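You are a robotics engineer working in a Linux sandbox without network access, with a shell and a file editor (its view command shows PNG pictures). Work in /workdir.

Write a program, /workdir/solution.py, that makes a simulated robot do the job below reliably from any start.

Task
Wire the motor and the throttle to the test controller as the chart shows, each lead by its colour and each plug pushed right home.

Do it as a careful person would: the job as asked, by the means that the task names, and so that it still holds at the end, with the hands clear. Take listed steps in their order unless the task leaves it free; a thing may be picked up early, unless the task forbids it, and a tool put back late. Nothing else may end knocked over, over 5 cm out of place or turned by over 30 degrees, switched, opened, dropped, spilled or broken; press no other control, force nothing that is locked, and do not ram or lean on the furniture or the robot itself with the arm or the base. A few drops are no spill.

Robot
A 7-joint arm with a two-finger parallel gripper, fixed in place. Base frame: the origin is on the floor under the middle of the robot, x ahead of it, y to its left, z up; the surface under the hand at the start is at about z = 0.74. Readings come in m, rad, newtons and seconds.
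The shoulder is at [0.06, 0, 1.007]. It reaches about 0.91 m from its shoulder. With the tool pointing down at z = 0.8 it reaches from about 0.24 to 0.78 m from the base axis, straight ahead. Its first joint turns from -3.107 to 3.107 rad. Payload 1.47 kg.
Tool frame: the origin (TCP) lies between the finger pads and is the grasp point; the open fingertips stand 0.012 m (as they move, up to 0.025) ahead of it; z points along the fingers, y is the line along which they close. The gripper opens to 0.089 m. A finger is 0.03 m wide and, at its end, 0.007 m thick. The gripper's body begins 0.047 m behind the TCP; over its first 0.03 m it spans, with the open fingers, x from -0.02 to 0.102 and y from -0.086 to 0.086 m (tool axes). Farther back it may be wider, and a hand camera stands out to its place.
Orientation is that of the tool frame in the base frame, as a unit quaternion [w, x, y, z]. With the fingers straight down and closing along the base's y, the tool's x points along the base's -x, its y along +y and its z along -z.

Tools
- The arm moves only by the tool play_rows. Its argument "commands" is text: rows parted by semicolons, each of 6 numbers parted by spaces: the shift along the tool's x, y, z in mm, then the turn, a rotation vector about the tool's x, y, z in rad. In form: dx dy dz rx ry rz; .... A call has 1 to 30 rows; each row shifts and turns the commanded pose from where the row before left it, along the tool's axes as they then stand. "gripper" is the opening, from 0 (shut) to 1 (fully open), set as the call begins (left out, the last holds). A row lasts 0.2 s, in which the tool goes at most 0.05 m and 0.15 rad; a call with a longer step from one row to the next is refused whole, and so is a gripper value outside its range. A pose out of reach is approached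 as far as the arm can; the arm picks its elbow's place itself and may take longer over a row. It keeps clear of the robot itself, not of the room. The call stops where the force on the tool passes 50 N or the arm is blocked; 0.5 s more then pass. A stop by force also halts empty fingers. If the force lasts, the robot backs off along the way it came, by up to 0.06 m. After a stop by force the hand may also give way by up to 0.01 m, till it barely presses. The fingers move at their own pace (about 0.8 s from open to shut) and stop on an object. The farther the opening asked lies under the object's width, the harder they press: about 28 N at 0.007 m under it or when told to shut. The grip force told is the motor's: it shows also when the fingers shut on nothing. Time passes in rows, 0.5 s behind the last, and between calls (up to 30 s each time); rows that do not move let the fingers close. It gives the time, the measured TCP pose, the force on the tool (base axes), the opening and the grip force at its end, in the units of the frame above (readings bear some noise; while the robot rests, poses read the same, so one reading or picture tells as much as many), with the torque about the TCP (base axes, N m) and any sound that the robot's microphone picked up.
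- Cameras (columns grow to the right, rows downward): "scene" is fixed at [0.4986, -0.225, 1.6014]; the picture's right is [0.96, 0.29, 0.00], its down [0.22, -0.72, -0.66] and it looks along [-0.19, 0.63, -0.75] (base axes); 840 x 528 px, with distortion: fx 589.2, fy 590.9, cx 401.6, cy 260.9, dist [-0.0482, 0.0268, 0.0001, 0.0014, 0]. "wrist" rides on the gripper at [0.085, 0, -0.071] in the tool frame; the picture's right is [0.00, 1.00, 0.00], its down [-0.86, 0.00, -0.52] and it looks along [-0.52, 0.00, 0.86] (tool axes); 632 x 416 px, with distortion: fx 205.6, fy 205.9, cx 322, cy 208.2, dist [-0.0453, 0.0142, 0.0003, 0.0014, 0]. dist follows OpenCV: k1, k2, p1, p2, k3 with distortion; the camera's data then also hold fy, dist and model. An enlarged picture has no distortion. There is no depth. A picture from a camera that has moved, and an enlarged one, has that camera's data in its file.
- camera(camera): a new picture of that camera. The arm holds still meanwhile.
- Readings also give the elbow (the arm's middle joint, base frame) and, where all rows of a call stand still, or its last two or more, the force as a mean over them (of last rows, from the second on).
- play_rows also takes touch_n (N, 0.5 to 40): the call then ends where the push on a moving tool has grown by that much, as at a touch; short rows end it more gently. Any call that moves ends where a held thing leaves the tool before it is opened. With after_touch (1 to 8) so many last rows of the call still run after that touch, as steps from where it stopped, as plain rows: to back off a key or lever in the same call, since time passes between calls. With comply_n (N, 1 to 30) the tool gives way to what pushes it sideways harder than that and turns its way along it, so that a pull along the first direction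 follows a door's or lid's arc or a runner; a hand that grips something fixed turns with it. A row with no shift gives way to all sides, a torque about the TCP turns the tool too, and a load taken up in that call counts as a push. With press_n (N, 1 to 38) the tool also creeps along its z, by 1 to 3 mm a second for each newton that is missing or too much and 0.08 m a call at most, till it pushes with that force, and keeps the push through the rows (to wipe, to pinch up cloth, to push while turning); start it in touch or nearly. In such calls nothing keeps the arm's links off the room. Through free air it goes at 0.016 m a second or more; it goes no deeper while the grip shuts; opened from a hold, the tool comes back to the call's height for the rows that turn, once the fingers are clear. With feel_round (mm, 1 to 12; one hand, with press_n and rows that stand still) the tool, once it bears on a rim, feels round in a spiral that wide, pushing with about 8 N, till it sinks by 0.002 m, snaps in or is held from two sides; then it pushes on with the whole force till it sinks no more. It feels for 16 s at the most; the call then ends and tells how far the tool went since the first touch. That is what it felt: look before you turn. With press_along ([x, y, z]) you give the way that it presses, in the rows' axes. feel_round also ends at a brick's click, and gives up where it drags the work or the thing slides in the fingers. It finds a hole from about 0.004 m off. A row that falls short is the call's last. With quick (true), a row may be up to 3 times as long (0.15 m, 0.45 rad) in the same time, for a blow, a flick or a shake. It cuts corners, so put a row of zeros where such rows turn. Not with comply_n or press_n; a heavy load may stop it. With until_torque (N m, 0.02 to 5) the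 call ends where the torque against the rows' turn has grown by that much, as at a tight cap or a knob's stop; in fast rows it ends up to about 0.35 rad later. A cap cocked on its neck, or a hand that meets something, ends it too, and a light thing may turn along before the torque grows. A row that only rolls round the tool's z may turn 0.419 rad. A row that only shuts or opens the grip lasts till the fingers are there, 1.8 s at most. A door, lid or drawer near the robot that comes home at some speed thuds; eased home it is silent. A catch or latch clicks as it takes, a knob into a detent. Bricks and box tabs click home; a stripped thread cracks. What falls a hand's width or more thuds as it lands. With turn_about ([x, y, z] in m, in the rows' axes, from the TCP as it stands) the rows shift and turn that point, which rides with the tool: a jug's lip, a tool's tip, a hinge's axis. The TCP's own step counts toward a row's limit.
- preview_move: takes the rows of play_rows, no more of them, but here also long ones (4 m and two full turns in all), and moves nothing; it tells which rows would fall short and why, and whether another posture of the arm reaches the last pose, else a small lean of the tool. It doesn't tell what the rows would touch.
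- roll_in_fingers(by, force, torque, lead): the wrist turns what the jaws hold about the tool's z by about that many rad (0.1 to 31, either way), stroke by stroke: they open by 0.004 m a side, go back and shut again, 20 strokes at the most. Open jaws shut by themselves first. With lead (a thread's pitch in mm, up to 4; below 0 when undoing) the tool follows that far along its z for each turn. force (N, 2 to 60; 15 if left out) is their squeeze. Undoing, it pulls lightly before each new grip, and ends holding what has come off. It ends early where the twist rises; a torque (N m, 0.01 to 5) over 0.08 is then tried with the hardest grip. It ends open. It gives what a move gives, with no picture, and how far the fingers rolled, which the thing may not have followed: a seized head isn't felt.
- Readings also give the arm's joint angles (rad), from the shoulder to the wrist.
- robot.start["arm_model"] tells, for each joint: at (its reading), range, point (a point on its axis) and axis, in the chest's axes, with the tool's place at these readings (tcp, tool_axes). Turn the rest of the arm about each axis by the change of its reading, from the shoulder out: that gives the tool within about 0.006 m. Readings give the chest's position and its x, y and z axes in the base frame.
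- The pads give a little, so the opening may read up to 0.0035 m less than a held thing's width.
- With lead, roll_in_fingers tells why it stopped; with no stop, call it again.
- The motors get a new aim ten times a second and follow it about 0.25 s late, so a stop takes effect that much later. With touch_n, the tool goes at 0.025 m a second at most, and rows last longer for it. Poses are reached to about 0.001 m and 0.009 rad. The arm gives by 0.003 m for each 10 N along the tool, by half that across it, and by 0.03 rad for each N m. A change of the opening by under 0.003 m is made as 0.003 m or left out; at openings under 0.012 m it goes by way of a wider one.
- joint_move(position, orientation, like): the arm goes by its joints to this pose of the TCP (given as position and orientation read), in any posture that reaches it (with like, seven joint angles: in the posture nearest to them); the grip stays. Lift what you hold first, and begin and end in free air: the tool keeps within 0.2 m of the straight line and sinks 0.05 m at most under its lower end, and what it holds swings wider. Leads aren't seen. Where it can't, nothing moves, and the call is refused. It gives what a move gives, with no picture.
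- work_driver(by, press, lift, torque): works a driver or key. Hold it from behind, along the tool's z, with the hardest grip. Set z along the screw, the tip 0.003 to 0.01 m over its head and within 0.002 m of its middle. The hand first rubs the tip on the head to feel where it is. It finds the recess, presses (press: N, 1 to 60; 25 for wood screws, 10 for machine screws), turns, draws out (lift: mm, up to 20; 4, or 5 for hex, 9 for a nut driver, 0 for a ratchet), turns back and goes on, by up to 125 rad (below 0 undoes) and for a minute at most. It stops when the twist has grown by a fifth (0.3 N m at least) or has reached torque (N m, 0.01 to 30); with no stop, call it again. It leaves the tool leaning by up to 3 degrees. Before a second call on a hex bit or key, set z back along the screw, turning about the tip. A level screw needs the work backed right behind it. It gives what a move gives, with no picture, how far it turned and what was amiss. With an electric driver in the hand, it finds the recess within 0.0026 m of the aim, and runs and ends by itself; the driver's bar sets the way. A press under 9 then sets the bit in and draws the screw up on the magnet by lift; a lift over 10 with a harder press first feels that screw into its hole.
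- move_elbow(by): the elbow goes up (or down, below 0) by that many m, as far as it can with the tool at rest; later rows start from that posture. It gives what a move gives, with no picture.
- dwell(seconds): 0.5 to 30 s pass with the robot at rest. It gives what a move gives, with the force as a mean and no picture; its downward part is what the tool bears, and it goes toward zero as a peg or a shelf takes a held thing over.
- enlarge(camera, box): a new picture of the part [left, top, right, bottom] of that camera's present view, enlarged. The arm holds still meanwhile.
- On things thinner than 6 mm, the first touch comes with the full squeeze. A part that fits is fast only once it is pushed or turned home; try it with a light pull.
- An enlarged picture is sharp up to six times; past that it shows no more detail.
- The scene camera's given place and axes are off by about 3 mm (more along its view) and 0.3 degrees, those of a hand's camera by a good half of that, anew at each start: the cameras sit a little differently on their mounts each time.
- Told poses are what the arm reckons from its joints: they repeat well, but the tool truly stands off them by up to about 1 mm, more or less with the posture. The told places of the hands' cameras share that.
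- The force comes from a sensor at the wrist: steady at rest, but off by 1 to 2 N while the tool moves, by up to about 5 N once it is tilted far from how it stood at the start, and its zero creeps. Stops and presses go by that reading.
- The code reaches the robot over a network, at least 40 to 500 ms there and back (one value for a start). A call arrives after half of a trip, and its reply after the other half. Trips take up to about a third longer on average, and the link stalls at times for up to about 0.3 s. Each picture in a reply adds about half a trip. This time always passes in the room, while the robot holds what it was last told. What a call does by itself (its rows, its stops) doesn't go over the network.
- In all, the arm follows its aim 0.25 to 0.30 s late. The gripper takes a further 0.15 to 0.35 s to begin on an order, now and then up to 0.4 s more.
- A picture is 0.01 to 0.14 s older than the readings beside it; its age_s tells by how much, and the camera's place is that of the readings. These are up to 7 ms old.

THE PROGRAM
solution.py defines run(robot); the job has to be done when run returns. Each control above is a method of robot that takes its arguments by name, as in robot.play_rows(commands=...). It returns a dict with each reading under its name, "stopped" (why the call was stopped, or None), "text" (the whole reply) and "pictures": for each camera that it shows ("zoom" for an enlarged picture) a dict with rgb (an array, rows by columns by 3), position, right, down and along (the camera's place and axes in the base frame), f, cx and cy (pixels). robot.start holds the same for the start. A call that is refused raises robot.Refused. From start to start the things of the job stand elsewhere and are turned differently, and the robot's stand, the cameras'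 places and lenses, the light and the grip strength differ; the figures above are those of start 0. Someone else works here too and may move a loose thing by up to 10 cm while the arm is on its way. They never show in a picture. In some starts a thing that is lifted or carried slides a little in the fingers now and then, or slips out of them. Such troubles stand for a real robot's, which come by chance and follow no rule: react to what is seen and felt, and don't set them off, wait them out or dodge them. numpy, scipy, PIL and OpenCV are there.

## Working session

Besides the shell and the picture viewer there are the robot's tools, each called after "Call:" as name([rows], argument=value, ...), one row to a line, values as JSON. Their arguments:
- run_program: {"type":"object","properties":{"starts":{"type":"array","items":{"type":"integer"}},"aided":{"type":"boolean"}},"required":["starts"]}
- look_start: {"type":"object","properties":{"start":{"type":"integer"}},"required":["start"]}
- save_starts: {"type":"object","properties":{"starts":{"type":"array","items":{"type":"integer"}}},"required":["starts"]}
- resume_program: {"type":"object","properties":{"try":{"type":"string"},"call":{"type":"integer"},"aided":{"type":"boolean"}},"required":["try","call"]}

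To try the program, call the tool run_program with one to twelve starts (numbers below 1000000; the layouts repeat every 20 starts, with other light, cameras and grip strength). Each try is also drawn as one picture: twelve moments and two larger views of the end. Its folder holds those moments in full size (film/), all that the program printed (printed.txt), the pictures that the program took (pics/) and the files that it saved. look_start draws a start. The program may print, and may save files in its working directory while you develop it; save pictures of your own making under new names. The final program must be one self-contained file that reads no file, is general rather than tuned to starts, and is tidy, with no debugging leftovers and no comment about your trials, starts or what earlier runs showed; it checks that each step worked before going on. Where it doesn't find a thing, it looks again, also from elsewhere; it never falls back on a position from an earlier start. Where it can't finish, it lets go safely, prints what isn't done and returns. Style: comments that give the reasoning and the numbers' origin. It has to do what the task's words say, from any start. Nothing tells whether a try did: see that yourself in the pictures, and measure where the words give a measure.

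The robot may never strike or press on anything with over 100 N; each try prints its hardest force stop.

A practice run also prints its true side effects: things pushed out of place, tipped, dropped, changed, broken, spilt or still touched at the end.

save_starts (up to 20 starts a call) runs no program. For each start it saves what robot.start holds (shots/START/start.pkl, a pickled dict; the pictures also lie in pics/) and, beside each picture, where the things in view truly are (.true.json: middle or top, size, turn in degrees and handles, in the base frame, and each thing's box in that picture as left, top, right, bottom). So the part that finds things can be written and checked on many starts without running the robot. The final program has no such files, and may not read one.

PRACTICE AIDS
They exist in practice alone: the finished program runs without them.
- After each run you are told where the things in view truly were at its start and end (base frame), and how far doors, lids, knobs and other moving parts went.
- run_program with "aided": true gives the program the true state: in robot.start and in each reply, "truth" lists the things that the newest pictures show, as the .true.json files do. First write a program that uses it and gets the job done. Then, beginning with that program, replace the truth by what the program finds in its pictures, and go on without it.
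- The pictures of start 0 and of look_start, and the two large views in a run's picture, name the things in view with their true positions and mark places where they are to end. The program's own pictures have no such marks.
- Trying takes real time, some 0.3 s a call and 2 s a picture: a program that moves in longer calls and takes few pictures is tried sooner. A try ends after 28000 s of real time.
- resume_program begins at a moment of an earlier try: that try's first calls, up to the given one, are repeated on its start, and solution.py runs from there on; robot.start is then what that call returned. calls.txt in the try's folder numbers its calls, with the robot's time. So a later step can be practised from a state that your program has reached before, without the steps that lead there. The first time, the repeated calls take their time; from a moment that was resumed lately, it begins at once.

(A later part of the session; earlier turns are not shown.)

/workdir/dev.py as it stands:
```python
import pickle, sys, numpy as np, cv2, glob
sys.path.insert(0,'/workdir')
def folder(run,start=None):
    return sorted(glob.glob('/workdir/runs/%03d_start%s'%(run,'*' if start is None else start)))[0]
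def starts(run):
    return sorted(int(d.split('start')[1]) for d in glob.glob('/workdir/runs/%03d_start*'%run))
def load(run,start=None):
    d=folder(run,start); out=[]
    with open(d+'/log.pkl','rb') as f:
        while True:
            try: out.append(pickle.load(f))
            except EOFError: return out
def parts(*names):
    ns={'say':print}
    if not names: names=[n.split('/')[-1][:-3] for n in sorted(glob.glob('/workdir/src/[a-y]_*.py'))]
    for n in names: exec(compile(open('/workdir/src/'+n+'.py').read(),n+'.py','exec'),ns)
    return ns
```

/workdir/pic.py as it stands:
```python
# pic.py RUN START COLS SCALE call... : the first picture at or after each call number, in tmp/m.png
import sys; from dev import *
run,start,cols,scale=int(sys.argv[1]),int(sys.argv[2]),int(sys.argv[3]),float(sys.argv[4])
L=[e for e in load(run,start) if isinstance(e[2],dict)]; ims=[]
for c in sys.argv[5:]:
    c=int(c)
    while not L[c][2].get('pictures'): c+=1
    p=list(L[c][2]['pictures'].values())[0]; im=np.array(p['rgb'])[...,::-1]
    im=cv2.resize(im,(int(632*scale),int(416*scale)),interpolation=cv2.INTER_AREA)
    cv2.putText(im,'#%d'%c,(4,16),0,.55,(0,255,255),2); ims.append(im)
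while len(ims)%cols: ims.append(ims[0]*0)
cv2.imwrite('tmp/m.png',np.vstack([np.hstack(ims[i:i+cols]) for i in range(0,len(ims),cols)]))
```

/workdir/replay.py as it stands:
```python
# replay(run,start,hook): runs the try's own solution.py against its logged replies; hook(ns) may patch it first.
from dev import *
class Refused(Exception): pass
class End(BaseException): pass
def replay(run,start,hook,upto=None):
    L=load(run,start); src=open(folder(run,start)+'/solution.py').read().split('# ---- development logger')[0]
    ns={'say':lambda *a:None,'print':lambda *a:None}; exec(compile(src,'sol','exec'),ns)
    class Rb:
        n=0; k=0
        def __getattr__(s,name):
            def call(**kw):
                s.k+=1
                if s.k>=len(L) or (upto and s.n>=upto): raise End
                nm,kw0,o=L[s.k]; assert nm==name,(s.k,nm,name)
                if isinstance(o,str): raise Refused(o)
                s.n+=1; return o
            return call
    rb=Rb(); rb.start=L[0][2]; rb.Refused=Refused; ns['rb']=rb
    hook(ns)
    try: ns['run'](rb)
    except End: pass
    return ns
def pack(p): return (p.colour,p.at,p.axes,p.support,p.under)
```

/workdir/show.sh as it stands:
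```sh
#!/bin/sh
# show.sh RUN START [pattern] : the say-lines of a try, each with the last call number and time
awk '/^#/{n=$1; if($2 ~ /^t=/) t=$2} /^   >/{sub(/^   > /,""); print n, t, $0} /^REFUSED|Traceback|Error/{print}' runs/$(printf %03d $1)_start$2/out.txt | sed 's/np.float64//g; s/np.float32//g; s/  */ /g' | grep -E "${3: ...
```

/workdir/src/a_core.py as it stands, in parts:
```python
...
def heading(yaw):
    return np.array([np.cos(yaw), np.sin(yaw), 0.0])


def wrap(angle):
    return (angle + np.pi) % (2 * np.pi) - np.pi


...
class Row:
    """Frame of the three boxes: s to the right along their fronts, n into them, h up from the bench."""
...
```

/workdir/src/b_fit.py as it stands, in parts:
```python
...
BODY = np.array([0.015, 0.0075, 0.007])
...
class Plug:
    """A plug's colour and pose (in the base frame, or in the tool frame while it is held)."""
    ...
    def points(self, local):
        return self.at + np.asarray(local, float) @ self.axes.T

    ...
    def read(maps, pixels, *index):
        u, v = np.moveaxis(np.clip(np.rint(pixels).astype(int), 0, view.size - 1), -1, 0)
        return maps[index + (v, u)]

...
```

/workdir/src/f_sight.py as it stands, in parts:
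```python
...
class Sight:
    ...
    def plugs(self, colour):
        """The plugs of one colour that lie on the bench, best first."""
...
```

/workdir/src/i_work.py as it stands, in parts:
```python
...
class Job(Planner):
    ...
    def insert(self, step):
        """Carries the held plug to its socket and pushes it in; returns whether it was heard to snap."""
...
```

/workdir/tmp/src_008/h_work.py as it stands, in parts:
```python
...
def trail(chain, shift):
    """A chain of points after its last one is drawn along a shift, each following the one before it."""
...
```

View /workdir/tmp/m.png

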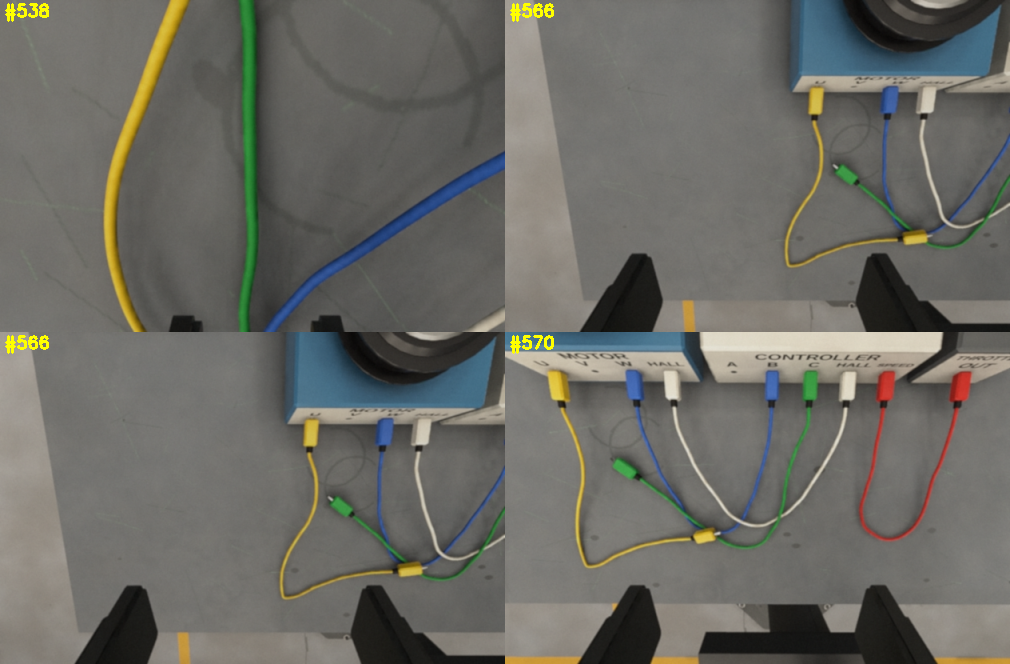

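View /workdir/runs/011_start31/pics/003_scene.png

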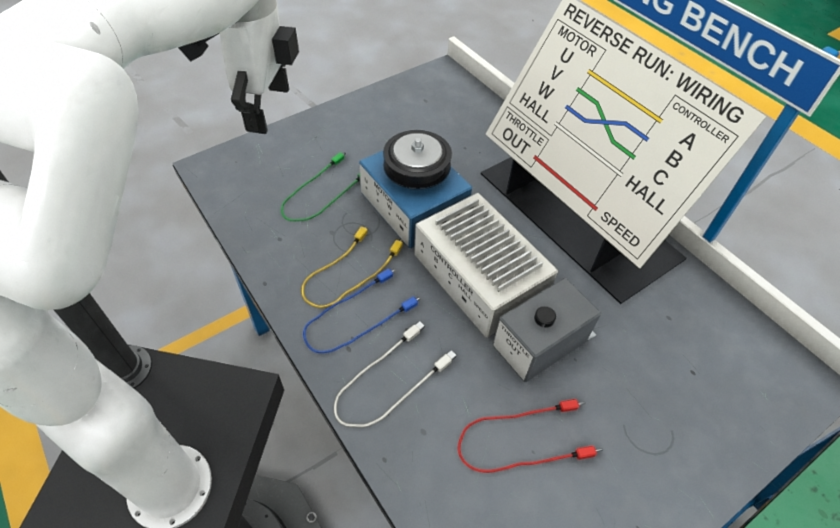

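```bash
cd /workdir && ./show.sh 11 37 'next|TROUBLE|snag|drag|width|own top|pushed|carry' 130 | cut -c1-130 | sed -n 1,120p
```

```text
#38 t=54.0 next blue B [ 0.012 -0.121 0.007] -39 None False 1.0
#47 t=71.3 width 0.0147 crowded False height -0.0005
#48 t=71.3 own top 1.0
#68 t=102.6 pushed 16.3 31 snap left [ 1.2 -6.6 0.5] off line [-0.3 0. ]
#86 t=128.1 next blue W [-0.053 -0.068 0.007] -36 None False 1.0
#95 t=144.2 width 0.0153 crowded False height 0.0003
#96 t=144.2 own top 1.0
#115 t=176.4 pushed 15.6 26 snap left [-0.2 -4.5 0.8] off line [-0. -0.1]
#133 t=201.8 next yellow U [-0.179 -0.105 0.007] 12 None False 1.0
#141 t=217.9 width 0.0147 crowded False height -0.0002
#142 t=217.9 own top 1.0
#161 t=249.3 pushed 15.5 25 snap left [ 0.1 -5.7 0.1] off line [-0.6 0.3]
#179 t=274.3 next yellow A [-0.163 -0.066 0.007] 27 None False 1.0
#188 t=290.9 width 0.0153 crowded True height 0.0043
#189 t=290.9 own top 0.85
#189 t=290.9 TROUBLE a cord lies over the yellow plug
#204 t=317.5 next yellow A [-0.163 -0.059 0.007] 33 None True 1.0
#208 t=327.8 drag yellow [-0.162 -0.22 0.002] [-0.164 0.073 0. ] 0.94 0.0025 1.0
#215 t=339.3 cord width 0.0033 0.0005
#232 t=374.4 next yellow A [-0.158 -0.058 0.007] 9 None True 1.0
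#236 t=383.6 drag yellow [-0.164 -0.167 0.002] [-0.107 -0.09 0. ] 0.97 0.002 1.0
#243 t=394.8 cord width 0.0027 0.0005
#260 t=425.3 next yellow A [-0.202 -0.166 0.007] -33 None False 1.0
#269 t=442.8 width 0.0153 crowded False height 0.0001
#270 t=442.8 own top 1.0
#290 t=480.2 pushed 15.1 31 snap left [ 0.7 -3.8 -0.2] off line [-0.2 0.2]
#308 t=506.3 next white motor HALL [ 0.114 -0.097 0.007] 33 None False 1.0
#317 t=522.8 width 0.0153 crowded False height 0.0003
#318 t=522.8 own top 0.97
#339 t=562.7 pushed 19.4 29 snap left [ 1.3 -5.5 3. ] off line [-0.1 0.9]
#357 t=589.8 next white HALL [ 0.171 -0.048 0.007] -45 None False 1.0
#365 t=605.2 width 0.0153 crowded False height 0.0007
#366 t=605.2 own top 1.0
#386 t=637.6 pushed 18.8 24 snap left [-0.3 -3.3 0.6] off line [0.1 0.1]
#404 t=664.0 next green C [-0.329 -0.019 0.007] -33 None False 1.0
#411 t=676.9 width 0.0153 crowded False height 0.0005
#412 t=676.9 own top 1.0
#433 t=731.8 pushed 16.1 27 snap left [-0.6 -5.4 1.2] off line [-0.3 0.4]
#451 t=758.0 next green V [-0.261 -0.056 0.007] 60 None False 1.0
#455 t=767.8 drag green [-0.165 -0.116 0.002] [ 0.083 -0.056 0. ] 0.96 0.0 0.972
#461 t=777.9 cord width 0.0033 0.0004
#466 t=792.9 TROUBLE the hand didn't get where it was sent
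#467 t=794.2 snag on rising [ 5.2 5. -4.7]
#469 t=797.0 snag on rising [ 4.1 6. -4.5]
#471 t=800.5 snag on rising [ 0.7 3.6 -2. ]
#473 t=804.7 TROUBLE the hand didn't get where it was sent
#474 t=806.0 snag on rising [ 4. 4.2 -4.8]
#476 t=808.9 snag on rising [ 3.1 5.6 -5.1]
#478 t=812.2 snag on rising [-0.5 3.8 -1.8]
#480 t=816.4 TROUBLE the hand didn't get where it was sent
#481 t=817.8 snag on rising [ 3.1 4. -5.5]
#483 t=820.6 snag on rising [ 2. 4.3 -4.2]
#485 t=823.9 snag on rising [-0.9 3.3 -1.7]
#487 t=828.1 TROUBLE the hand didn't get where it was sent
#488 t=829.5 snag on rising [ 3. 4.3 -6.2]
#490 t=832.3 snag on rising [ 1.9 3.5 -4.3]
#492 t=835.6 snag on rising [-1. 3. -1.7]
#494 t=839.9 TROUBLE the hand didn't get where it was sent
#495 t=841.2 snag on rising [ 1.8 3.7 -5. ]
#497 t=844.1 snag on rising [ 1.1 4.2 -4.4]
#499 t=847.4 snag on rising [-1. 3.8 -2.5]
#513 t=866.5 next green V [-0.176 -0.106 0.007] 57 None False 1.0
#522 t=882.0 width 0.0147 crowded False height 0.0004
#523 t=882.0 own top 1.0
#543 t=914.0 pushed 16.5 30 snap left [-0.8 -3.8 -0.5] off line [-0.2 1. ]
#545 t=917.5 snag on rising [-1.8 -2.6 1.1]
#563 t=943.1 next red SPEED [ 0.282 -0.159 0.007] 30 None False 1.0
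#572 t=958.6 width 0.0147 crowded False height -0.0003
#573 t=958.6 own top 1.0
#594 t=995.5 pushed 20.2 25 snap left [ 1. -4.5 -0.1] off line [-0.5 0.2]
#612 t=1021.9 next red OUT [ 0.349 -0.114 0.007] -39 None False 1.0
#619 t=1037.0 width 0.0153 crowded False height -0.0003
#620 t=1037.0 own top 1.0
#641 t=1072.5 pushed 20.2 28 snap left [-0.4 -5.7 0. ] off line [-0.1 -0.2]
#649 t=1086.9 TROUBLE the yellow plug isn't home in U
#663 t=1109.3 next yellow U [-0.048 -0.086 0.007] -27 None False 1.0
#672 t=1126.3 width 0.0153 crowded False height -0.0002
#673 t=1126.3 own top 1.0
#676 t=1138.1 carry stopped in row 11: the force on the tool changed by as much as was asked; the commanded pose now lies on the r
#676 t=1138.1 TROUBLE the yellow lead couldn't be carried on
#680 t=1146.8 snag on rising [ 3.3 -0.8 -0.5]
#682 t=1150.6 snag on rising [ 3.4 -0.8 -0.8]
#697 t=1176.3 next yellow U [-0.127 -0.084 0.007] -24 None False 1.0
#704 t=1189.0 drag yellow [-0.163 -0.153 0.002] [-0.024 -0.097 0. ] 0.9 0.0015 1.0
#711 t=1200.5 cord width 0.0027 0.0005
#728 t=1229.5 next yellow U [-0.185 -0.224 0.007] -57 None False 1.0
#735 t=1244.8 width 0.0153 crowded False height 0.0002
#736 t=1244.8 own top 1.0
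#741 t=1264.1 carry stopped in row 3: the force on the tool changed by as much as was asked; the commanded pose now lies on the ro
#741 t=1264.1 TROUBLE the yellow lead couldn't be carried on
#758 t=1297.1 next yellow U [-0.235 -0.103 0.007] 21 None False 0.97
#768 t=1316.5 width 0.0147 crowded False height 0.0022
#769 t=1316.5 own top 1.0
#789 t=1352.0 next yellow U [-0.226 -0.13 0.007] 3 None False 1.0
#798 t=1368.7 width 0.0147 crowded False height -0.0002
#799 t=1368.7 own top 1.0
#819 t=1400.7 pushed 15.8 28 snap left [-0.6 -3.2 -1. ] off line [-0.3 0.2]
#821 t=1404.2 snag on rising [-1.6 -2.5 2.5]
#841 t=1427.9 TROUBLE the yellow plug isn't home in A
#878 t=1485.5 next yellow A [-0.253 -0.03 0.007] -40 None True 0.0
#882 t=1494.2 drag yellow [-0.287 -0.071 0.002] [-0.027 -0.03 0. ] 0.97 -0.001 1.0
#888 t=1504.4 cord width 0.0033 0.0005
#905 t=1535.0 next yellow A [-0.259 -0.04 0.007] -69 None True 1.0
#909 t=1543.3 drag yellow [-0.305 -0.083 0.002] [-0.021 -0.034 0. ] 0.97 -0.001 1.0
#916 t=1555.0 cord width 0.0033 0.0002
#933 t=1584.4 next yellow A [-0.29 -0.064 0.007] -57 None True 1.0
#937 t=1595.2 drag yellow [-0.321 -0.104 0.002] [-0.013 -0.038 0. ] 0.97 0.001 1.0
#944 t=1606.7 cord width 0.0033 0.0005
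#961 t=1633.3 next yellow A [-0.311 -0.091 0.007] -36 None True 1.0
#965 t=1642.4 drag yellow [-0.325 -0.139 0.002] [ 0.006 -0.04 0. ] 0.96 0.0005 1.0
#971 t=1652.7 cord width 0.0033 0.0004
#988 t=1678.8 next yellow A [-0.322 -0.124 0.007] -3 None False 1.0
#997 t=1695.7 width 0.0147 crowded False height -0.0005
#998 t=1695.7 own top 1.0
#1018 t=1736.0 pushed 15.8 27 snap left [-0.9 -4.9 0.1] off line [-0.3 0.1]
```

View /workdir/runs/011_start31/pics/000_wrist.png

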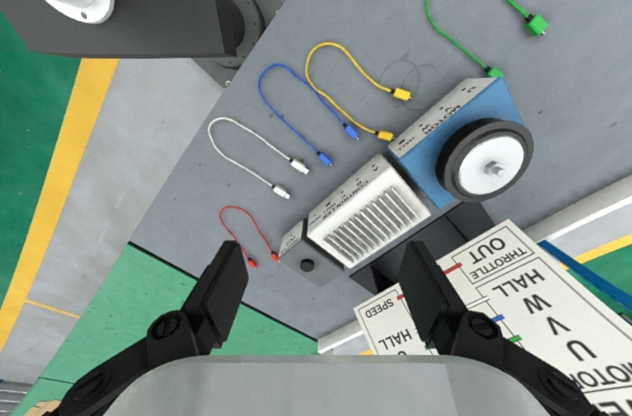

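```bash
cd /workdir && cp solution.py tmp/sol_011.py && cat > tmp/mk1.py <<'EOF'
from dev import *
L=[e for e in load(11,22) if isinstance(e[2],dict)]
calls=[(n,kw) for n,kw,o in L[539:549]]
src='''
import numpy as np
CALLS=%r
def zoom(robot,o):
    p=np.array(o['position'])+[0,0,-0.01]
    c=robot.camera(camera='scene')['pictures']['scene']
    q=p-np.array(c['position']); z=q@np.array(c['along'])
    u=c['cx']+c['f']*(q@np.array(c['right']))/z; v=c['cy']+c['f']*(q@np.array(c['down']))/z
    robot.enlarge(camera='scene',box=[int(u-80),int(v-50),int(u+80),int(v+50)])
    robot.enlarge(camera='wrist',box=[322-110,150,322+110,150+145])
def run(robot):
    for k,(n,kw) in enumerate(CALLS):
        if k==9: break
        if k==5:
            rows=kw['commands'].split('; ')
            for a in range(0,len(rows),4):
                o=getattr(robot,n)(**{**kw,'commands':'; '.join(rows[a:a+4])}); print(k,a,o['position'],o['wrist_force']); zoom(robot,o)
            continue
        o=getattr(robot,n)(**kw)
        if k>=4: print(k,o['position'],o['wrist_force'],o['grip_width']); zoom(robot,o)
    o=robot.play_rows(commands='0 0 -15 0 0 0; 0 0 -15 0 0 0',touch_n=4); print(o['position'],o['wrist_force']); zoom(robot,o)
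''' % (calls,)
open('solution.py','w').write(src)
EOF
python3 tmp/mk1.py && python3 -m py_compile solution.py && grep -nE '^ *(537|538|539|540) ' runs/011_start22/calls.txt | cut -c1-150; sed -n 536,541p runs/011_start22/calls.txt | cut -c1-120
```

```text
537:537 945.1 s play_rows
538:538 945.4 s enlarge
539:539 947.1 s play_rows
540:540 949.2 s play_rows
536 943.9 s play_rows
537 945.1 s play_rows
538 945.4 s enlarge
539 947.1 s play_rows
540 949.2 s play_rows
541 951.8 s play_rows
```

Call:
resume_program(try="011_start22", call=538)

```text
start 22: the program ran to its end; ended at 990 s after 40 calls; force stops 0; side effects: tw yellow lead is still touched; picture: runs/012_start22/film.png
truly, at the start (base frame, m): yellow lead middle [0.342, 0.313, 0.744]; yellow plug middle [0.462, 0.285, 0.747], turned -122.0 degrees; yellow plug middle [0.42, 0.217, 0.747], turned -122.0 degrees; green lead middle [0.436, 0.42, 0.743]; green plug middle [0.551, 0.466, 0.747], turned -87.0 degrees; green plug middle [0.555, 0.387, 0.747], turned -86.0 degrees; blue lead middle [0.386, 0.237, 0.743]; blue plug middle [0.509, 0.226, 0.747], turned -114.0 degrees; blue plug middle [0.477, 0.153, 0.747], turned -114.0 degrees; white lead middle [0.307, 0.021, 0.743]; white plug middle [0.416, 0.082, 0.747], turned -79.0 degrees; white plug middle [0.431, 0.004, 0.747], turned -79.0 degrees; red lead middle [0.381, -0.208, 0.743]; red plug middle [0.485, -0.138, 0.747], turned -74.0 degrees; red plug middle [0.507, -0.215, 0.747], turned -74.0 degrees
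truly, at the end (base frame, m): yellow lead middle [0.445, 0.234, 0.809]; yellow plug middle [0.546, 0.35, 0.78], turned -88.0 degrees; yellow plug middle [0.545, 0.149, 0.781], turned -93.0 degrees; green lead middle [0.408, 0.142, 0.764]; green plug middle [0.453, 0.299, 0.747], turned -32.0 degrees; green plug middle [0.546, 0.06, 0.78], turned -90.0 degrees; blue lead middle [0.435, 0.182, 0.758]; blue plug middle [0.546, 0.263, 0.78], turned -90.0 degrees; blue plug middle [0.546, 0.104, 0.78], turned -90.0 degrees; white lead middle [0.444, 0.119, 0.79]; white plug middle [0.547, 0.219, 0.78], turned -90.0 degrees; white plug middle [0.547, 0.016, 0.78], turned -90.0 degrees; red lead middle [0.431, -0.069, 0.76]; red plug middle [0.548, -0.028, 0.78], turned -90.0 degrees; red plug middle [0.548, -0.115, 0.78], turned -90.0 degrees
4 [0.4481, 0.2884, 0.7657] [0.2, -0.3, -0.1] 0.0035
5 0 [0.4423, 0.28, 0.7816] [-0.2, 0.0, -0.4]
5 4 [0.4197, 0.2474, 0.7814] [-0.1, -0.2, 0.2]
5 8 [0.3963, 0.2148, 0.7812] [0.3, 0.0, -0.4]
5 12 [0.3914, 0.2069, 0.7809] [1.6, -0.2, 0.1]
6 [0.3913, 0.2063, 0.7713] [1.7, -0.9, 0.4] 0.0035
7 [0.3908, 0.2067, 0.7715] [2.1, -0.6, 0.4] 0.0264
8 [0.3924, 0.2064, 0.8298] [3.0, -0.6, -1.5] 0.0264
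[0.3939, 0.2058, 0.8559] [3.7, 0.2, -1.9]
```

```bash
cd /workdir && cp tmp/sol_011.py solution.py && ls runs/012_start22/pics | grep png | tr '\n' ' ' && python3 - <<'EOF'
import cv2, glob, numpy as np, json
fs=sorted(f for f in glob.glob('runs/012_start22/pics/*zoom*.png'))
print(len(fs))
ims=[cv2.resize(cv2.imread(f),(400,255),interpolation=cv2.INTER_AREA) for f in fs]
sc,wr=ims[0::2],ims[1::2]
sel=[2,3,4,5,6,7,8]
def row(l): return np.hstack(l)
a=[sc[i] for i in (3,4,5)],[wr[i] for i in (3,4,5)],[sc[i] for i in (6,7,8)],[wr[i] for i in (6,7,8)]
cv2.imwrite('tmp/m.png',np.vstack([row(x) for x in a]))
EOF
```

```text
596_zoom.png 602_scene.png 603_zoom.png 604_zoom.png 606_scene.png 607_zoom.png 608_zoom.png 610_scene.png 611_zoom.png 612_zoom.png 614_scene.png 615_zoom.png 616_zoom.png 618_scene.png 619_zoom.png 620_zoom.png 622_scene.png 623_zoom.png 624_zoom.png 626_scene.png 627_zoom.png 628_zoom.png 630_scene.png 631_zoom.png 632_zoom.png 634_scene.png 635_zoom.png 636_zoom.png 19
```

View /workdir/tmp/m.png

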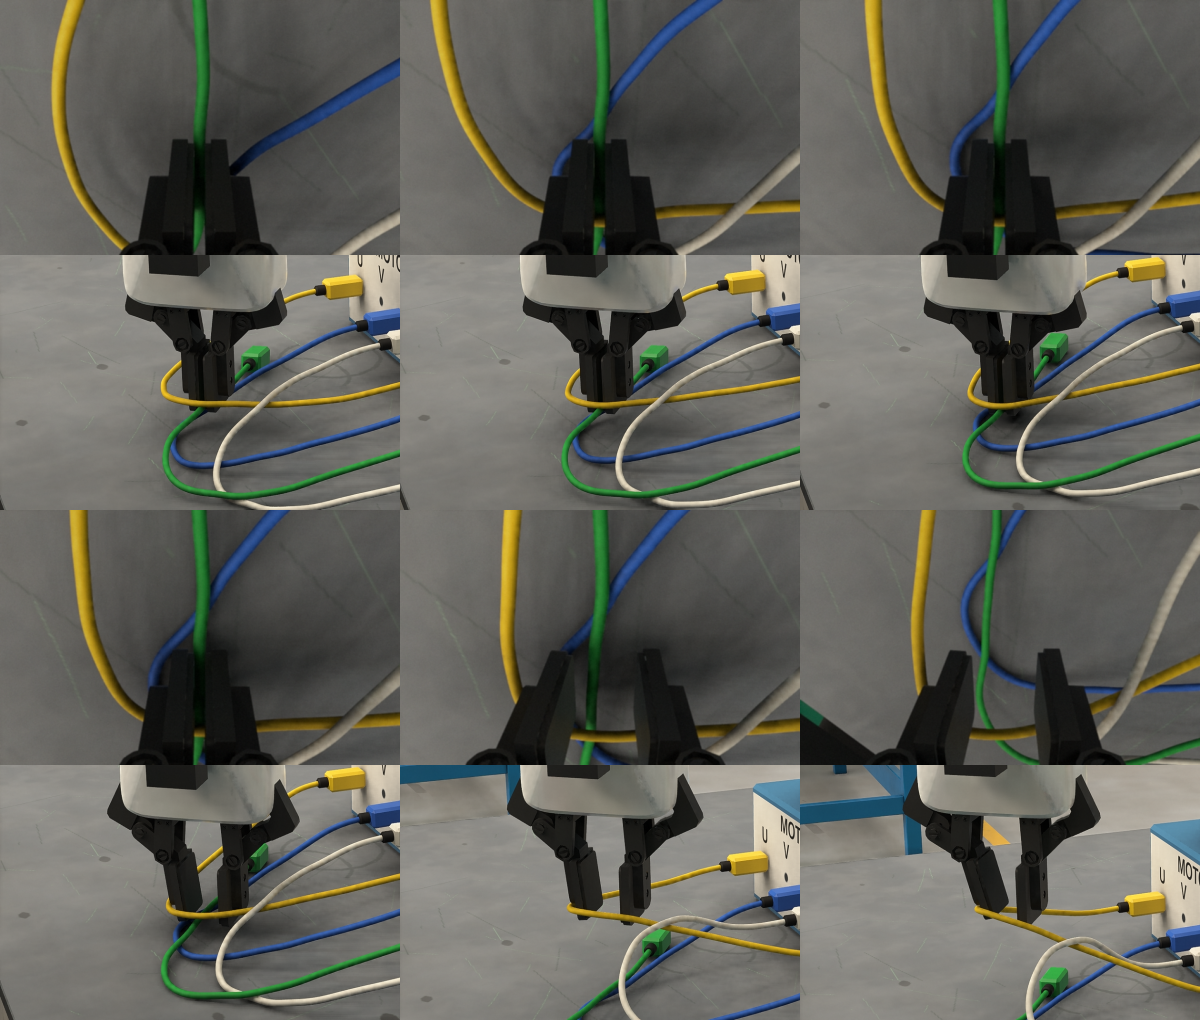

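```bash
cd /workdir
cat > tmp/f1.py <<'EOF'
from dev import *
for st in (20,22,24,33,37,39,23):
    L=[e for e in load(11,st) if isinstance(e[2],dict)]
    F=np.array([o['wrist_force'] for n,kw,o in L[1:] if n=='play_rows' and o['position'][2]>0.85 and o['grip_width']>0.02 and kw['commands'].count(';')==0])
    print(st,len(F),'mean',F.mean(0).round(1),'p2',np.percentile(F,2,axis=0).round(1),'p98',np.percentile(F,98,axis=0).round(1))
EOF
python3 tmp/f1.py; grep -E '^#(54[2-7]|81[89]|82[0-3]) ' runs/011_start37/out.txt | sed 's/T=\[[^]]*\]//; s/J=\[[^]]*\]//; s/stops so far[^|]*//' | cut -c1-150; for s in 24 33 39 23; do echo == $s; ./show.sh 11 $s 'next|TROUBLE|snag|drag|cord width' 110 | cut -d' ' -f1,3- | tr '\n' '|' | sed 's/ 0.007\]/]/g; s/None False//g; s/next //g'; echo; done
```

```text
20 41 mean [0.  0.1 0.1] p2 [-0.2 -0.2 -0.1] p98 [0.4 0.5 0.4]
22 58 mean [-0.   0.2  0.3] p2 [-0.6 -0.4 -0.1] p98 [0.4 0.8 0.7]
24 41 mean [ 0.1 -0.4 -0.4] p2 [-0.3 -0.8 -1. ] p98 [0.5 0.1 0.1]
33 50 mean [ 0.4 -0.6  0.4] p2 [-0.  -1.   0.1] p98 [ 0.9 -0.4  0.7]
37 85 mean [-0.1 -0.7  0.8] p2 [-0.7 -1.   0.2] p98 [ 0.4 -0.4  1.2]
39 86 mean [-0.3 -0.3 -0.1] p2 [-0.6 -0.6 -0.4] p98 [0.  0.  0.2]
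23 68 mean [ 0.1  0.2 -0.2] p2 [-0.4 -0.2 -0.8] p98 [0.6 0.6 0.2]
#542 t=912.9 {'commands': '1 rows'} p=[0.2316, 0.5958, 0.8051] F=[-20.8, -23.4, 3.8]  w=0.0147 g=27.7  
#543 t=914.0 {'commands': '1 rows'} p=[0.2312, 0.5954, 0.8046] F=[-3.8, -3.2, 0.3]  w=0.0147 g=27.3  
#544 t=916.0 {'commands': '1 rows', 'gripper': 0.30337078651685395} p=[0.2312, 0.5956, 0.8048] F=[-0.4, -1.0, 0.9]  w=0.0267 g=0.0  mean force: [-0.77
#545 t=917.5 {'commands': '3 rows', 'touch_n': 5} p=[0.232, 0.595, 0.8107] F=[-1.8, -2.6, 1.1]  w=0.0267 g=0.0  | stopped in row 2: the force on the t
#546 t=919.4 {'commands': '5 rows', 'touch_n': 5} p=[0.2236, 0.5874, 0.8014] F=[-0.2, -0.8, 1.1]  w=0.0267 g=0.1  
#547 t=921.5 {'commands': '3 rows', 'touch_n': 5} p=[0.2218, 0.5861, 0.8304] F=[-0.3, -0.9, 1.0]  w=0.0267 g=0.1  
#818 t=1399.7 {'commands': '1 rows'} p=[0.2015, 0.6278, 0.8033] F=[-18.7, -21.4, 3.3]  w=0.0153 g=28.0  
#819 t=1400.7 {'commands': '1 rows'} p=[0.2012, 0.6275, 0.8027] F=[-2.6, -2.9, 0.2]  w=0.0147 g=27.8  
#820 t=1402.2 {'commands': '1 rows', 'gripper': 0.30337078651685395} p=[0.2019, 0.6282, 0.8035] F=[-2.2, -2.1, 1.1]  w=0.0267 g=0.2  mean force: [-2.3
#821 t=1404.2 {'commands': '3 rows', 'touch_n': 5} p=[0.2018, 0.6283, 0.8253] F=[-1.6, -2.5, 2.5]  w=0.0273 g=0.1  | stopped in row 3: the force on th
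#822 t=1406.0 {'commands': '5 rows', 'touch_n': 5} p=[0.193, 0.6177, 0.8133] F=[0.3, -0.8, 1.2]  w=0.0267 g=0.1  
#823 t=1407.8 {'commands': '2 rows', 'touch_n': 5} p=[0.1909, 0.6178, 0.8296] F=[-0.3, -0.8, 1.1]  w=0.0267 g=0.1  
== 24
#38 yellow U [-0.205 -0.042] -15  1.0|#86 yellow A [-0.127 -0.061] -18  1.0|#133 white motor HALL [ 0.022 -0.139] -18  1.0|#179 blue W [-0.012 -0.054] -24  1.0|#183 drag blue [-0.062 -0.193 0.002] [ 0.168 -0.065 0. ] 0.95 0.0 0.997|#188 cord width 0.0027 0.0012|#205 blue W [ 0.032 -0.131] 15  1.0|#252 blue B [ 0.059 -0.083] -36  1.0|#299 white HALL [ 0.105 -0.159] -57  1.0|#347 green C [-0.231 -0.162] -33  1.0|#393 green V [-0.272 -0.122] 66  1.0|#424 snag on rising [-3.3 -3.6 2.6]|#442 red SPEED [ 0.361 -0.029] 15  1.0|#475 snag on rising [-4.3 -4.6 3.3]|#493 red OUT [ 0.431 -0.01] -42  1.0|
== 33
#38 yellow U [-0.148 -0.077] -15  1.0|#84 blue W [-0.017 -0.05] -27  1.0|#131 yellow A [-0.071 -0.095] -30  1.0|#179 blue B [ 0.055 -0.08] -42  1.0|#227 white motor HALL [ 0.165 -0.084] -6  1.0|#277 white HALL [ 0.224 -0.101] -69  1.0|#327 green C [-0.295 0.01] 9  1.0|#331 drag green [-0.285 -0.042 0.002] [ 0.019 -0.098 0. ] 0.95 -0.0005 1.0|#338 cord width 0.0032 0.0013|#355 green C [-0.273 -0.087] 9  1.0|#403 green V [-0.252 -0.066] 48  1.0|#407 drag green [-0.212 -0.101 0.002] [ 0.082 -0.16 0. ] 0.82 -0.0025 0.832|#412 cord width 0.0 0.0065|#412 TROUBLE the fingers didn't close on the green cord alone|#427 green V [-0.249 -0.066] 48  1.0|#431 drag green [-0.151 -0.142 0.002] [ 0.097 -0.026 0. ] 0.9 0.0 0.986|#438 cord width 0.0029 0.0022|#455 green V [-0.181 -0.148] 78  1.0|#503 red SPEED [0.342 0.042] 12  1.0|#550 red OUT [0.411 0.059] -36  1.0|#554 drag red [0.383 0.014 0.002] [-0.021 -0.034 0. ] 0.95 0.0025 1.0|#561 cord width 0.0029 0.0011|#578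 red OUT [0.387 0.025] -33  1.0|
== 39
#52 yellow U [-0.156 -0.157] 9  1.0|#121 blue B [-0.006 -0.081] -24  1.0|#182 yellow A [-0.088 -0.131] -39  1.0|#250 blue W [-0.082 -0.048] -21  1.0|#320 white motor HALL [ 0.074 -0.051] -33  1.0|#391 white HALL [ 0.142 -0.091] -48  1.0|#452 green C [-0.315 0.002] 30  1.0|#456 drag green [-0.274 -0.063 0.002] [ 0.016 -0.099 0. ] 0.96 -0.0015 1.0|#462 cord width 0.0027 -0.0012|#502 green C [-0.286 -0.092] 24  1.0|#534 snag on rising [-3.5 -3.6 2.5]|#566 green V [-0.275 -0.089] 69  1.0|#595 snag on rising [-2.1 -2.5 1.5]|#636 red SPEED [0.301 0.049] 36  1.0|#640 drag red [ 0.424 -0.083 0.002] [ 0.034 -0.177 0. ] 0.94 0.0045 1.0|#646 cord width 0.0023 0.0006|#663 red SPEED [ 0.378 -0.104] 21  1.0|#712 red OUT [ 0.416 -0.05] -45  1.0|
== 23
#38 yellow U [-0.173 -0.098] -30  1.0|#85 yellow A [-0.102 -0.135] -36  1.0|#132 blue B [ 0.026 -0.048] 0  1.0|#179 blue W [-0.055 -0.051] 0  1.0|#183 drag blue [-0.051 -0.163 0.002] [ 0.088 -0.109 0. ] 0.95 -0.001 1.0|#190 cord width 0.0028 0.0007|#207 blue W [-0.012 -0.168] 27  1.0|#254 white motor HALL [ 0.145 -0.098] -15  0.99|#303 white HALL [ 0.211 -0.124] -72  1.0|#351 green C [-0.297 0.002] -27  1.0|#400 green V [-0.242 -0.053] 45  0.95|#404 drag green [-0.165 -0.118 0.002] [ 0.133 -0.043 0. ] 0.95 -0.0025 0.994|#409 cord width 0.0 0.0059|#409 TROUBLE the fingers didn't close on the green cord alone|#424 green V [-0.237 -0.055] 45 yellow False 0.96|#428 drag green [-0.18 -0.106 0.002] [ 0.094 -0.034 0. ] 0.95 -0.0025 0.932|#435 cord width 0.0032 0.0006|#452 green V [-0.146 -0.089] 48  0.99|#459 drag green [-0.023 -0.21 0.002] [ 0.04 -0.006 0. ] 0.94 -0.0035 1.0|#466 cord width 0.0028 0.0007|#483 green V [-0.121 -0.111] 51 blue False 0.97|#490 drag green [ 0.048 -0.223 0.002] [-0.004 0.04 0. ]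 0.94 -0.0035 1.0|#497 cord width 0.0032 0.0007|#514 green V [-0.128 -0.106] 45 blue False 0.94|#521 drag green [ 0.02 -0.214 0.002] [0.015 0.037 0. ] 0.95 -0.0045 1.0|#526 cord width 0.0028 0.0009|#543 green V [-0.128 -0.109] 57 blue False 0.92|#550 drag green [ 0.062 -0.206 0.002] [-0.007 0.039 0. ] 0.94 -0.003 1.0|#555 cord width 0.0032 0.001|#572 green V [-0.132 -0.108] 60 blue False 0.9|#579 drag green [ 0.07 -0.192 0.002] [-0. 0.04 0. ] 0.93 -0.0035 1.0|#586 cord width 0.0035 0.0007|#603 green V [-0.127 -0.111] 57 blue False 0.91|#610 drag green [ 0.044 -0.2 0.002] [0.007 0.039 0. ] 0.94 -0.0035 1.0|#617 cord width 0.0032 0.0006|#634 green V [-0.119 -0.122] 57 blue False 0.97|#641 drag green [ 0.087 -0.183 0.002] [0.01 0.039 0. ] 0.95 0.0015 1.0|#648 cord width 0.0032 0.0007|#665 green V [-0.112 -0.127] 60  1.0|#712 red SPEED [ 0.296 -0.096] 27  1.0|#759 red OUT [ 0.359 -0.054] -30  1.0|#791 snag on rising [-1.4 -1. 1.4]|
```

```bash
cd /workdir && python3 pic.py 11 23 3 0.66 341 344 391 394 416 419 444 447 475 
```

```text
(no output)
```

View /workdir/tmp/m.png

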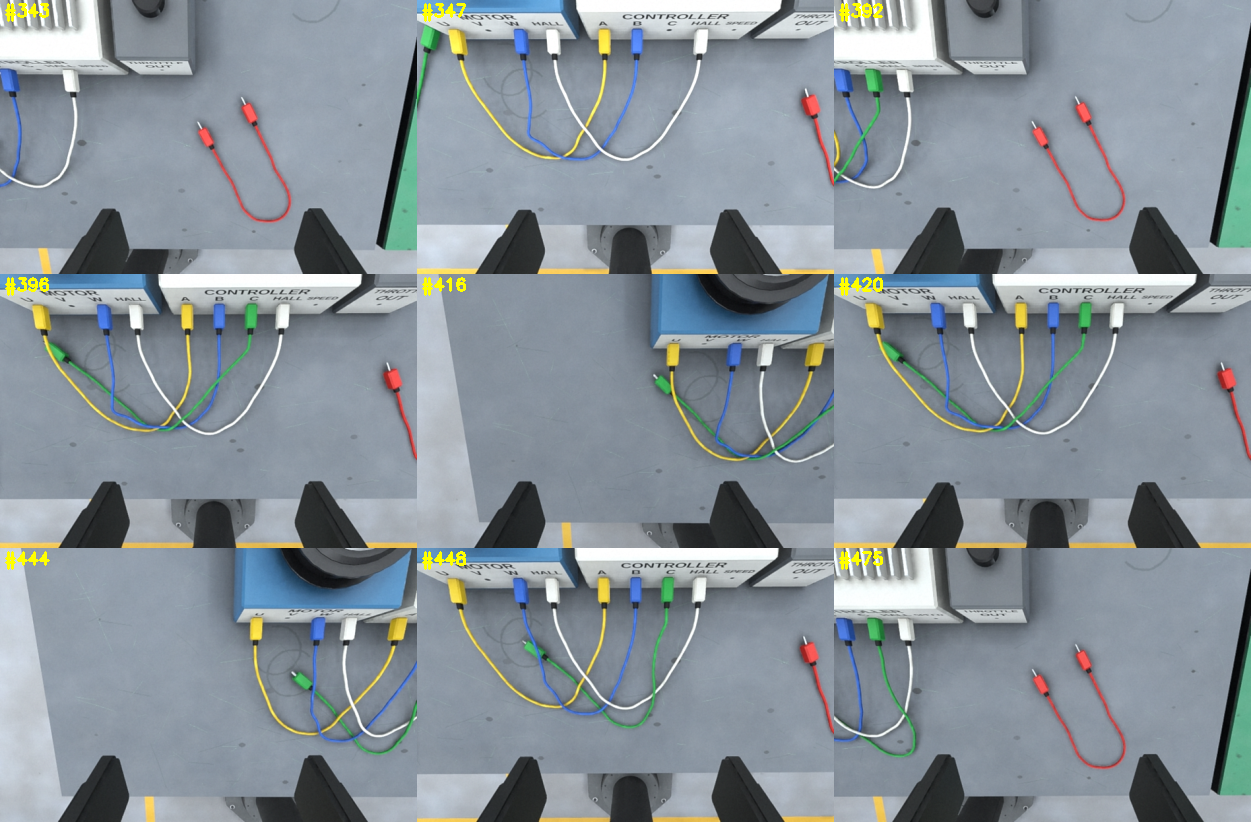

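```bash
cd /workdir && cat > tmp/d1.py <<'EOF'
import sys,pickle; sys.path.insert(0,'.')
from replay import *
out=[]
for st in map(int,sys.argv[2:]):
    def hook(ns):
        P=ns['Planner']; pd=P.plan_drag; nx=P.next_step; pend=[]
        def plan_drag(self,step):
            r=pd(self,step)
            if r is not None:
                cord=self.seen.cord(step.plug,0.24); k=int(np.argmin(np.linalg.norm(cord-r[0],axis=1)))
                pend.append(dict(st=st,plug=pack(step.plug),cord=cord,k=k,shift=r[2],row=(self.row.origin,self.row.yaw),n=ns['rb'].n))
            return r
        def next_step(self):
            if pend:
                d=pend.pop(); d['after']=[pack(p) for p in self.seen.plugs[d['plug'][0]]]; out.append(d)
            return nx(self)
        P.plan_drag=plan_drag; P.next_step=next_step
    replay(int(sys.argv[1]),st,hook)
pickle.dump(out,open('tmp/drags_%s_%s.pkl'%(sys.argv[1],sys.argv[2]),'wb'))
EOF
(timeout 560 python3 tmp/d1.py 11 23 24 33 > tmp/d1a.txt 2>&1 &) ; timeout 560 python3 tmp/d1.py 11 37 39 22 2>&1 | tail -3; sleep 5; cat tmp/d1a.txt; ls tmp/drags_*
```

```text
tmp/drags_11_23.pkl
tmp/drags_11_37.pkl
```

```bash
cd /workdir && cat > tmp/d2.py <<'EOF'
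import sys,pickle,glob; sys.path.insert(0,'.')
import numpy as np
ns={}; exec(open('tmp/sol_011.py').read().split('# ---- development logger')[0],ns); globals().update(ns)
D=[d for f in glob.glob('tmp/drags_11_*.pkl') for d in pickle.load(open(f,'rb'))]
for d in D:
    row=Row(*d['row']); p=Plug(*d['plug'][:3]); k=d['k']; cord=d['cord']; sh=d['shift']
    chain=np.vstack([p.points([BODY[0],0,0]),cord])[:,:2]
    front,boot=trail(chain[:k+2],sh[:2])[:2]; ah=np.arctan2(*(front-boot)[::-1]); a=front-heading(ah)[:2]*BODY[0]
    g=cord[k,:2]+sh[:2]; aw=p.at[:2]-g; Lc=0.006*k+0.023
    b=g+aw/np.linalg.norm(aw)*min(Lc,np.linalg.norm(aw)); bh=np.arctan2(aw[1],aw[0])
    if not d['after']: continue
    q=min((Plug(*x[:3]) for x in d['after']),key=lambda q:np.linalg.norm(q.at[:2]-a))
    f=lambda v:(np.r_[v[:2]-p.at[:2],0]@row.axes*1000)[:2].round().astype(int)
    print(d['st'],d['n'],p.colour[:3],'k',k,'pull',(sh@row.axes*1000)[:2].round().astype(int),'real',f(q.at),round(np.degrees(wrap(q.yaw-row.yaw))),'trail',f(a),round(np.degrees(wrap(ah-row.yaw))),'taut',f(b),round(np.degrees(wrap(bh-row.yaw))),'was',round(np.degrees(wrap(p.yaw-row.yaw))))
EOF
python3 tmp/d2.py | sed 's/  */ /g; s/\[ /[/g'
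```

```text
23 179 blu k 15 pull [88 -109] real [43 -118] 27 trail [27 -129] 24 taut [48 -117] 22 was 0
23 400 gre k 13 pull [133 -43] real [4 -2] 45 trail [115 -74] 64 taut [120 -62] 63 was 45
23 424 gre k 9 pull [94 -34] real [92 -34] 48 trail [81 -55] 61 taut [85 -47] 61 was 45
23 456 gre k 25 pull [40 -6] real [26 -20] 51 trail [30 -22] 52 taut [26 -20] 53 was 53
23 487 gre k 31 pull [-4 40] real [-5 8] 45 trail [18 -12] 56 taut [0 0] 67 was 53
23 518 gre k 27 pull [15 37] real [2 -1] 57 trail [20 -17] 49 taut [0 0] 68 was 45
23 547 gre k 33 pull [-7 39] real [-2 4] 60 trail [21 -11] 61 taut [0 0] 73 was 58
23 576 gre k 35 pull [0 40] real [7 0] 57 trail [26 -14] 60 taut [0 0] 79 was 58
23 607 gre k 29 pull [7 39] real [11 -9] 57 trail [23 -11] 63 taut [0 0] 75 was 61
23 638 gre k 35 pull [10 39] real [10 -3] 60 trail [31 -14] 64 taut [0 0] 85 was 63
24 179 blu k 21 pull [168 -65] real [44 -77] 15 trail [-6 -130] 26 taut [43 -75] 30 was -24
33 327 gre k 5 pull [19 -98] real [22 -97] 9 trail [19 -98] 11 taut [19 -98] 11 was 9
33 403 gre k 5 pull [82 -160] real [3 0] 48 trail [97 -148] 28 taut [94 -150] 32 was 48
33 427 gre k 17 pull [97 -26] real [68 -82] 78 trail [79 -57] 57 taut [84 -44] 62 was 48
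33 550 red k 5 pull [-21 -34] real [-24 -34] -33 trail [-21 -34] -33 taut [-21 -34] -32 was -36
37 204 yel k 29 pull [-164 73] real [5 2] 9 trail [11 -110] -30 taut [0 0] -62 was 33
37 232 yel k 15 pull [-107 -90] real [-45 -109] -33 trail [-32 -121] -34 taut [-57 -101] -30 was 9
37 451 gre k 15 pull [83 -56] real [85 -51] 57 trail [85 -52] 57 taut [84 -54] 57 was 60
37 701 yel k 9 pull [-24 -97] real [-55 -139] -57 trail [-37 -91] -17 taut [-32 -92] -19 was -12
37 878 yel k 5 pull [-27 -30] real [-6 -10] -69 trail [-26 -30] -41 taut [-26 -30] -41 was -40
37 905 yel k 7 pull [-21 -34] real [-31 -25] -57 trail [-28 -26] -48 taut [-25 -28] -41 was -69
37 933 yel k 5 pull [-13 -38] real [-21 -26] -36 trail [-21 -30] -35 taut [-18 -32] -30 was -57
37 961 yel k 5 pull [6 -40] real [-11 -34] -3 trail [-8 -36] -12 taut [-3 -35] -5 was -36
39 452 gre k 9 pull [16 -99] real [28 -93] 24 trail [41 -88] 18 taut [32 -91] 19 was 30
39 636 red k 27 pull [34 -177] real [77 -154] 21 trail [101 -134] 33 taut [73 -144] 27 was 36
22 430 gre k 7 pull [4 -70] real [9 -69] 0 trail [6 -70] 4 taut [5 -70] 4 was 9
22 458 gre k 5 pull [-1 -40] real [2 -41] 0 trail [0 -40] -1 taut [-1 -40] -1 was 0
22 534 gre k 15 pull [82 -57] real [84 -52] 54 trail [86 -51] 57 taut [84 -54] 57 was 63
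22 662 yel k 5 pull [-69 -10] real [-69 -8] -72 trail [-69 -12] -81 taut [-69 -11] -81 was -78
```

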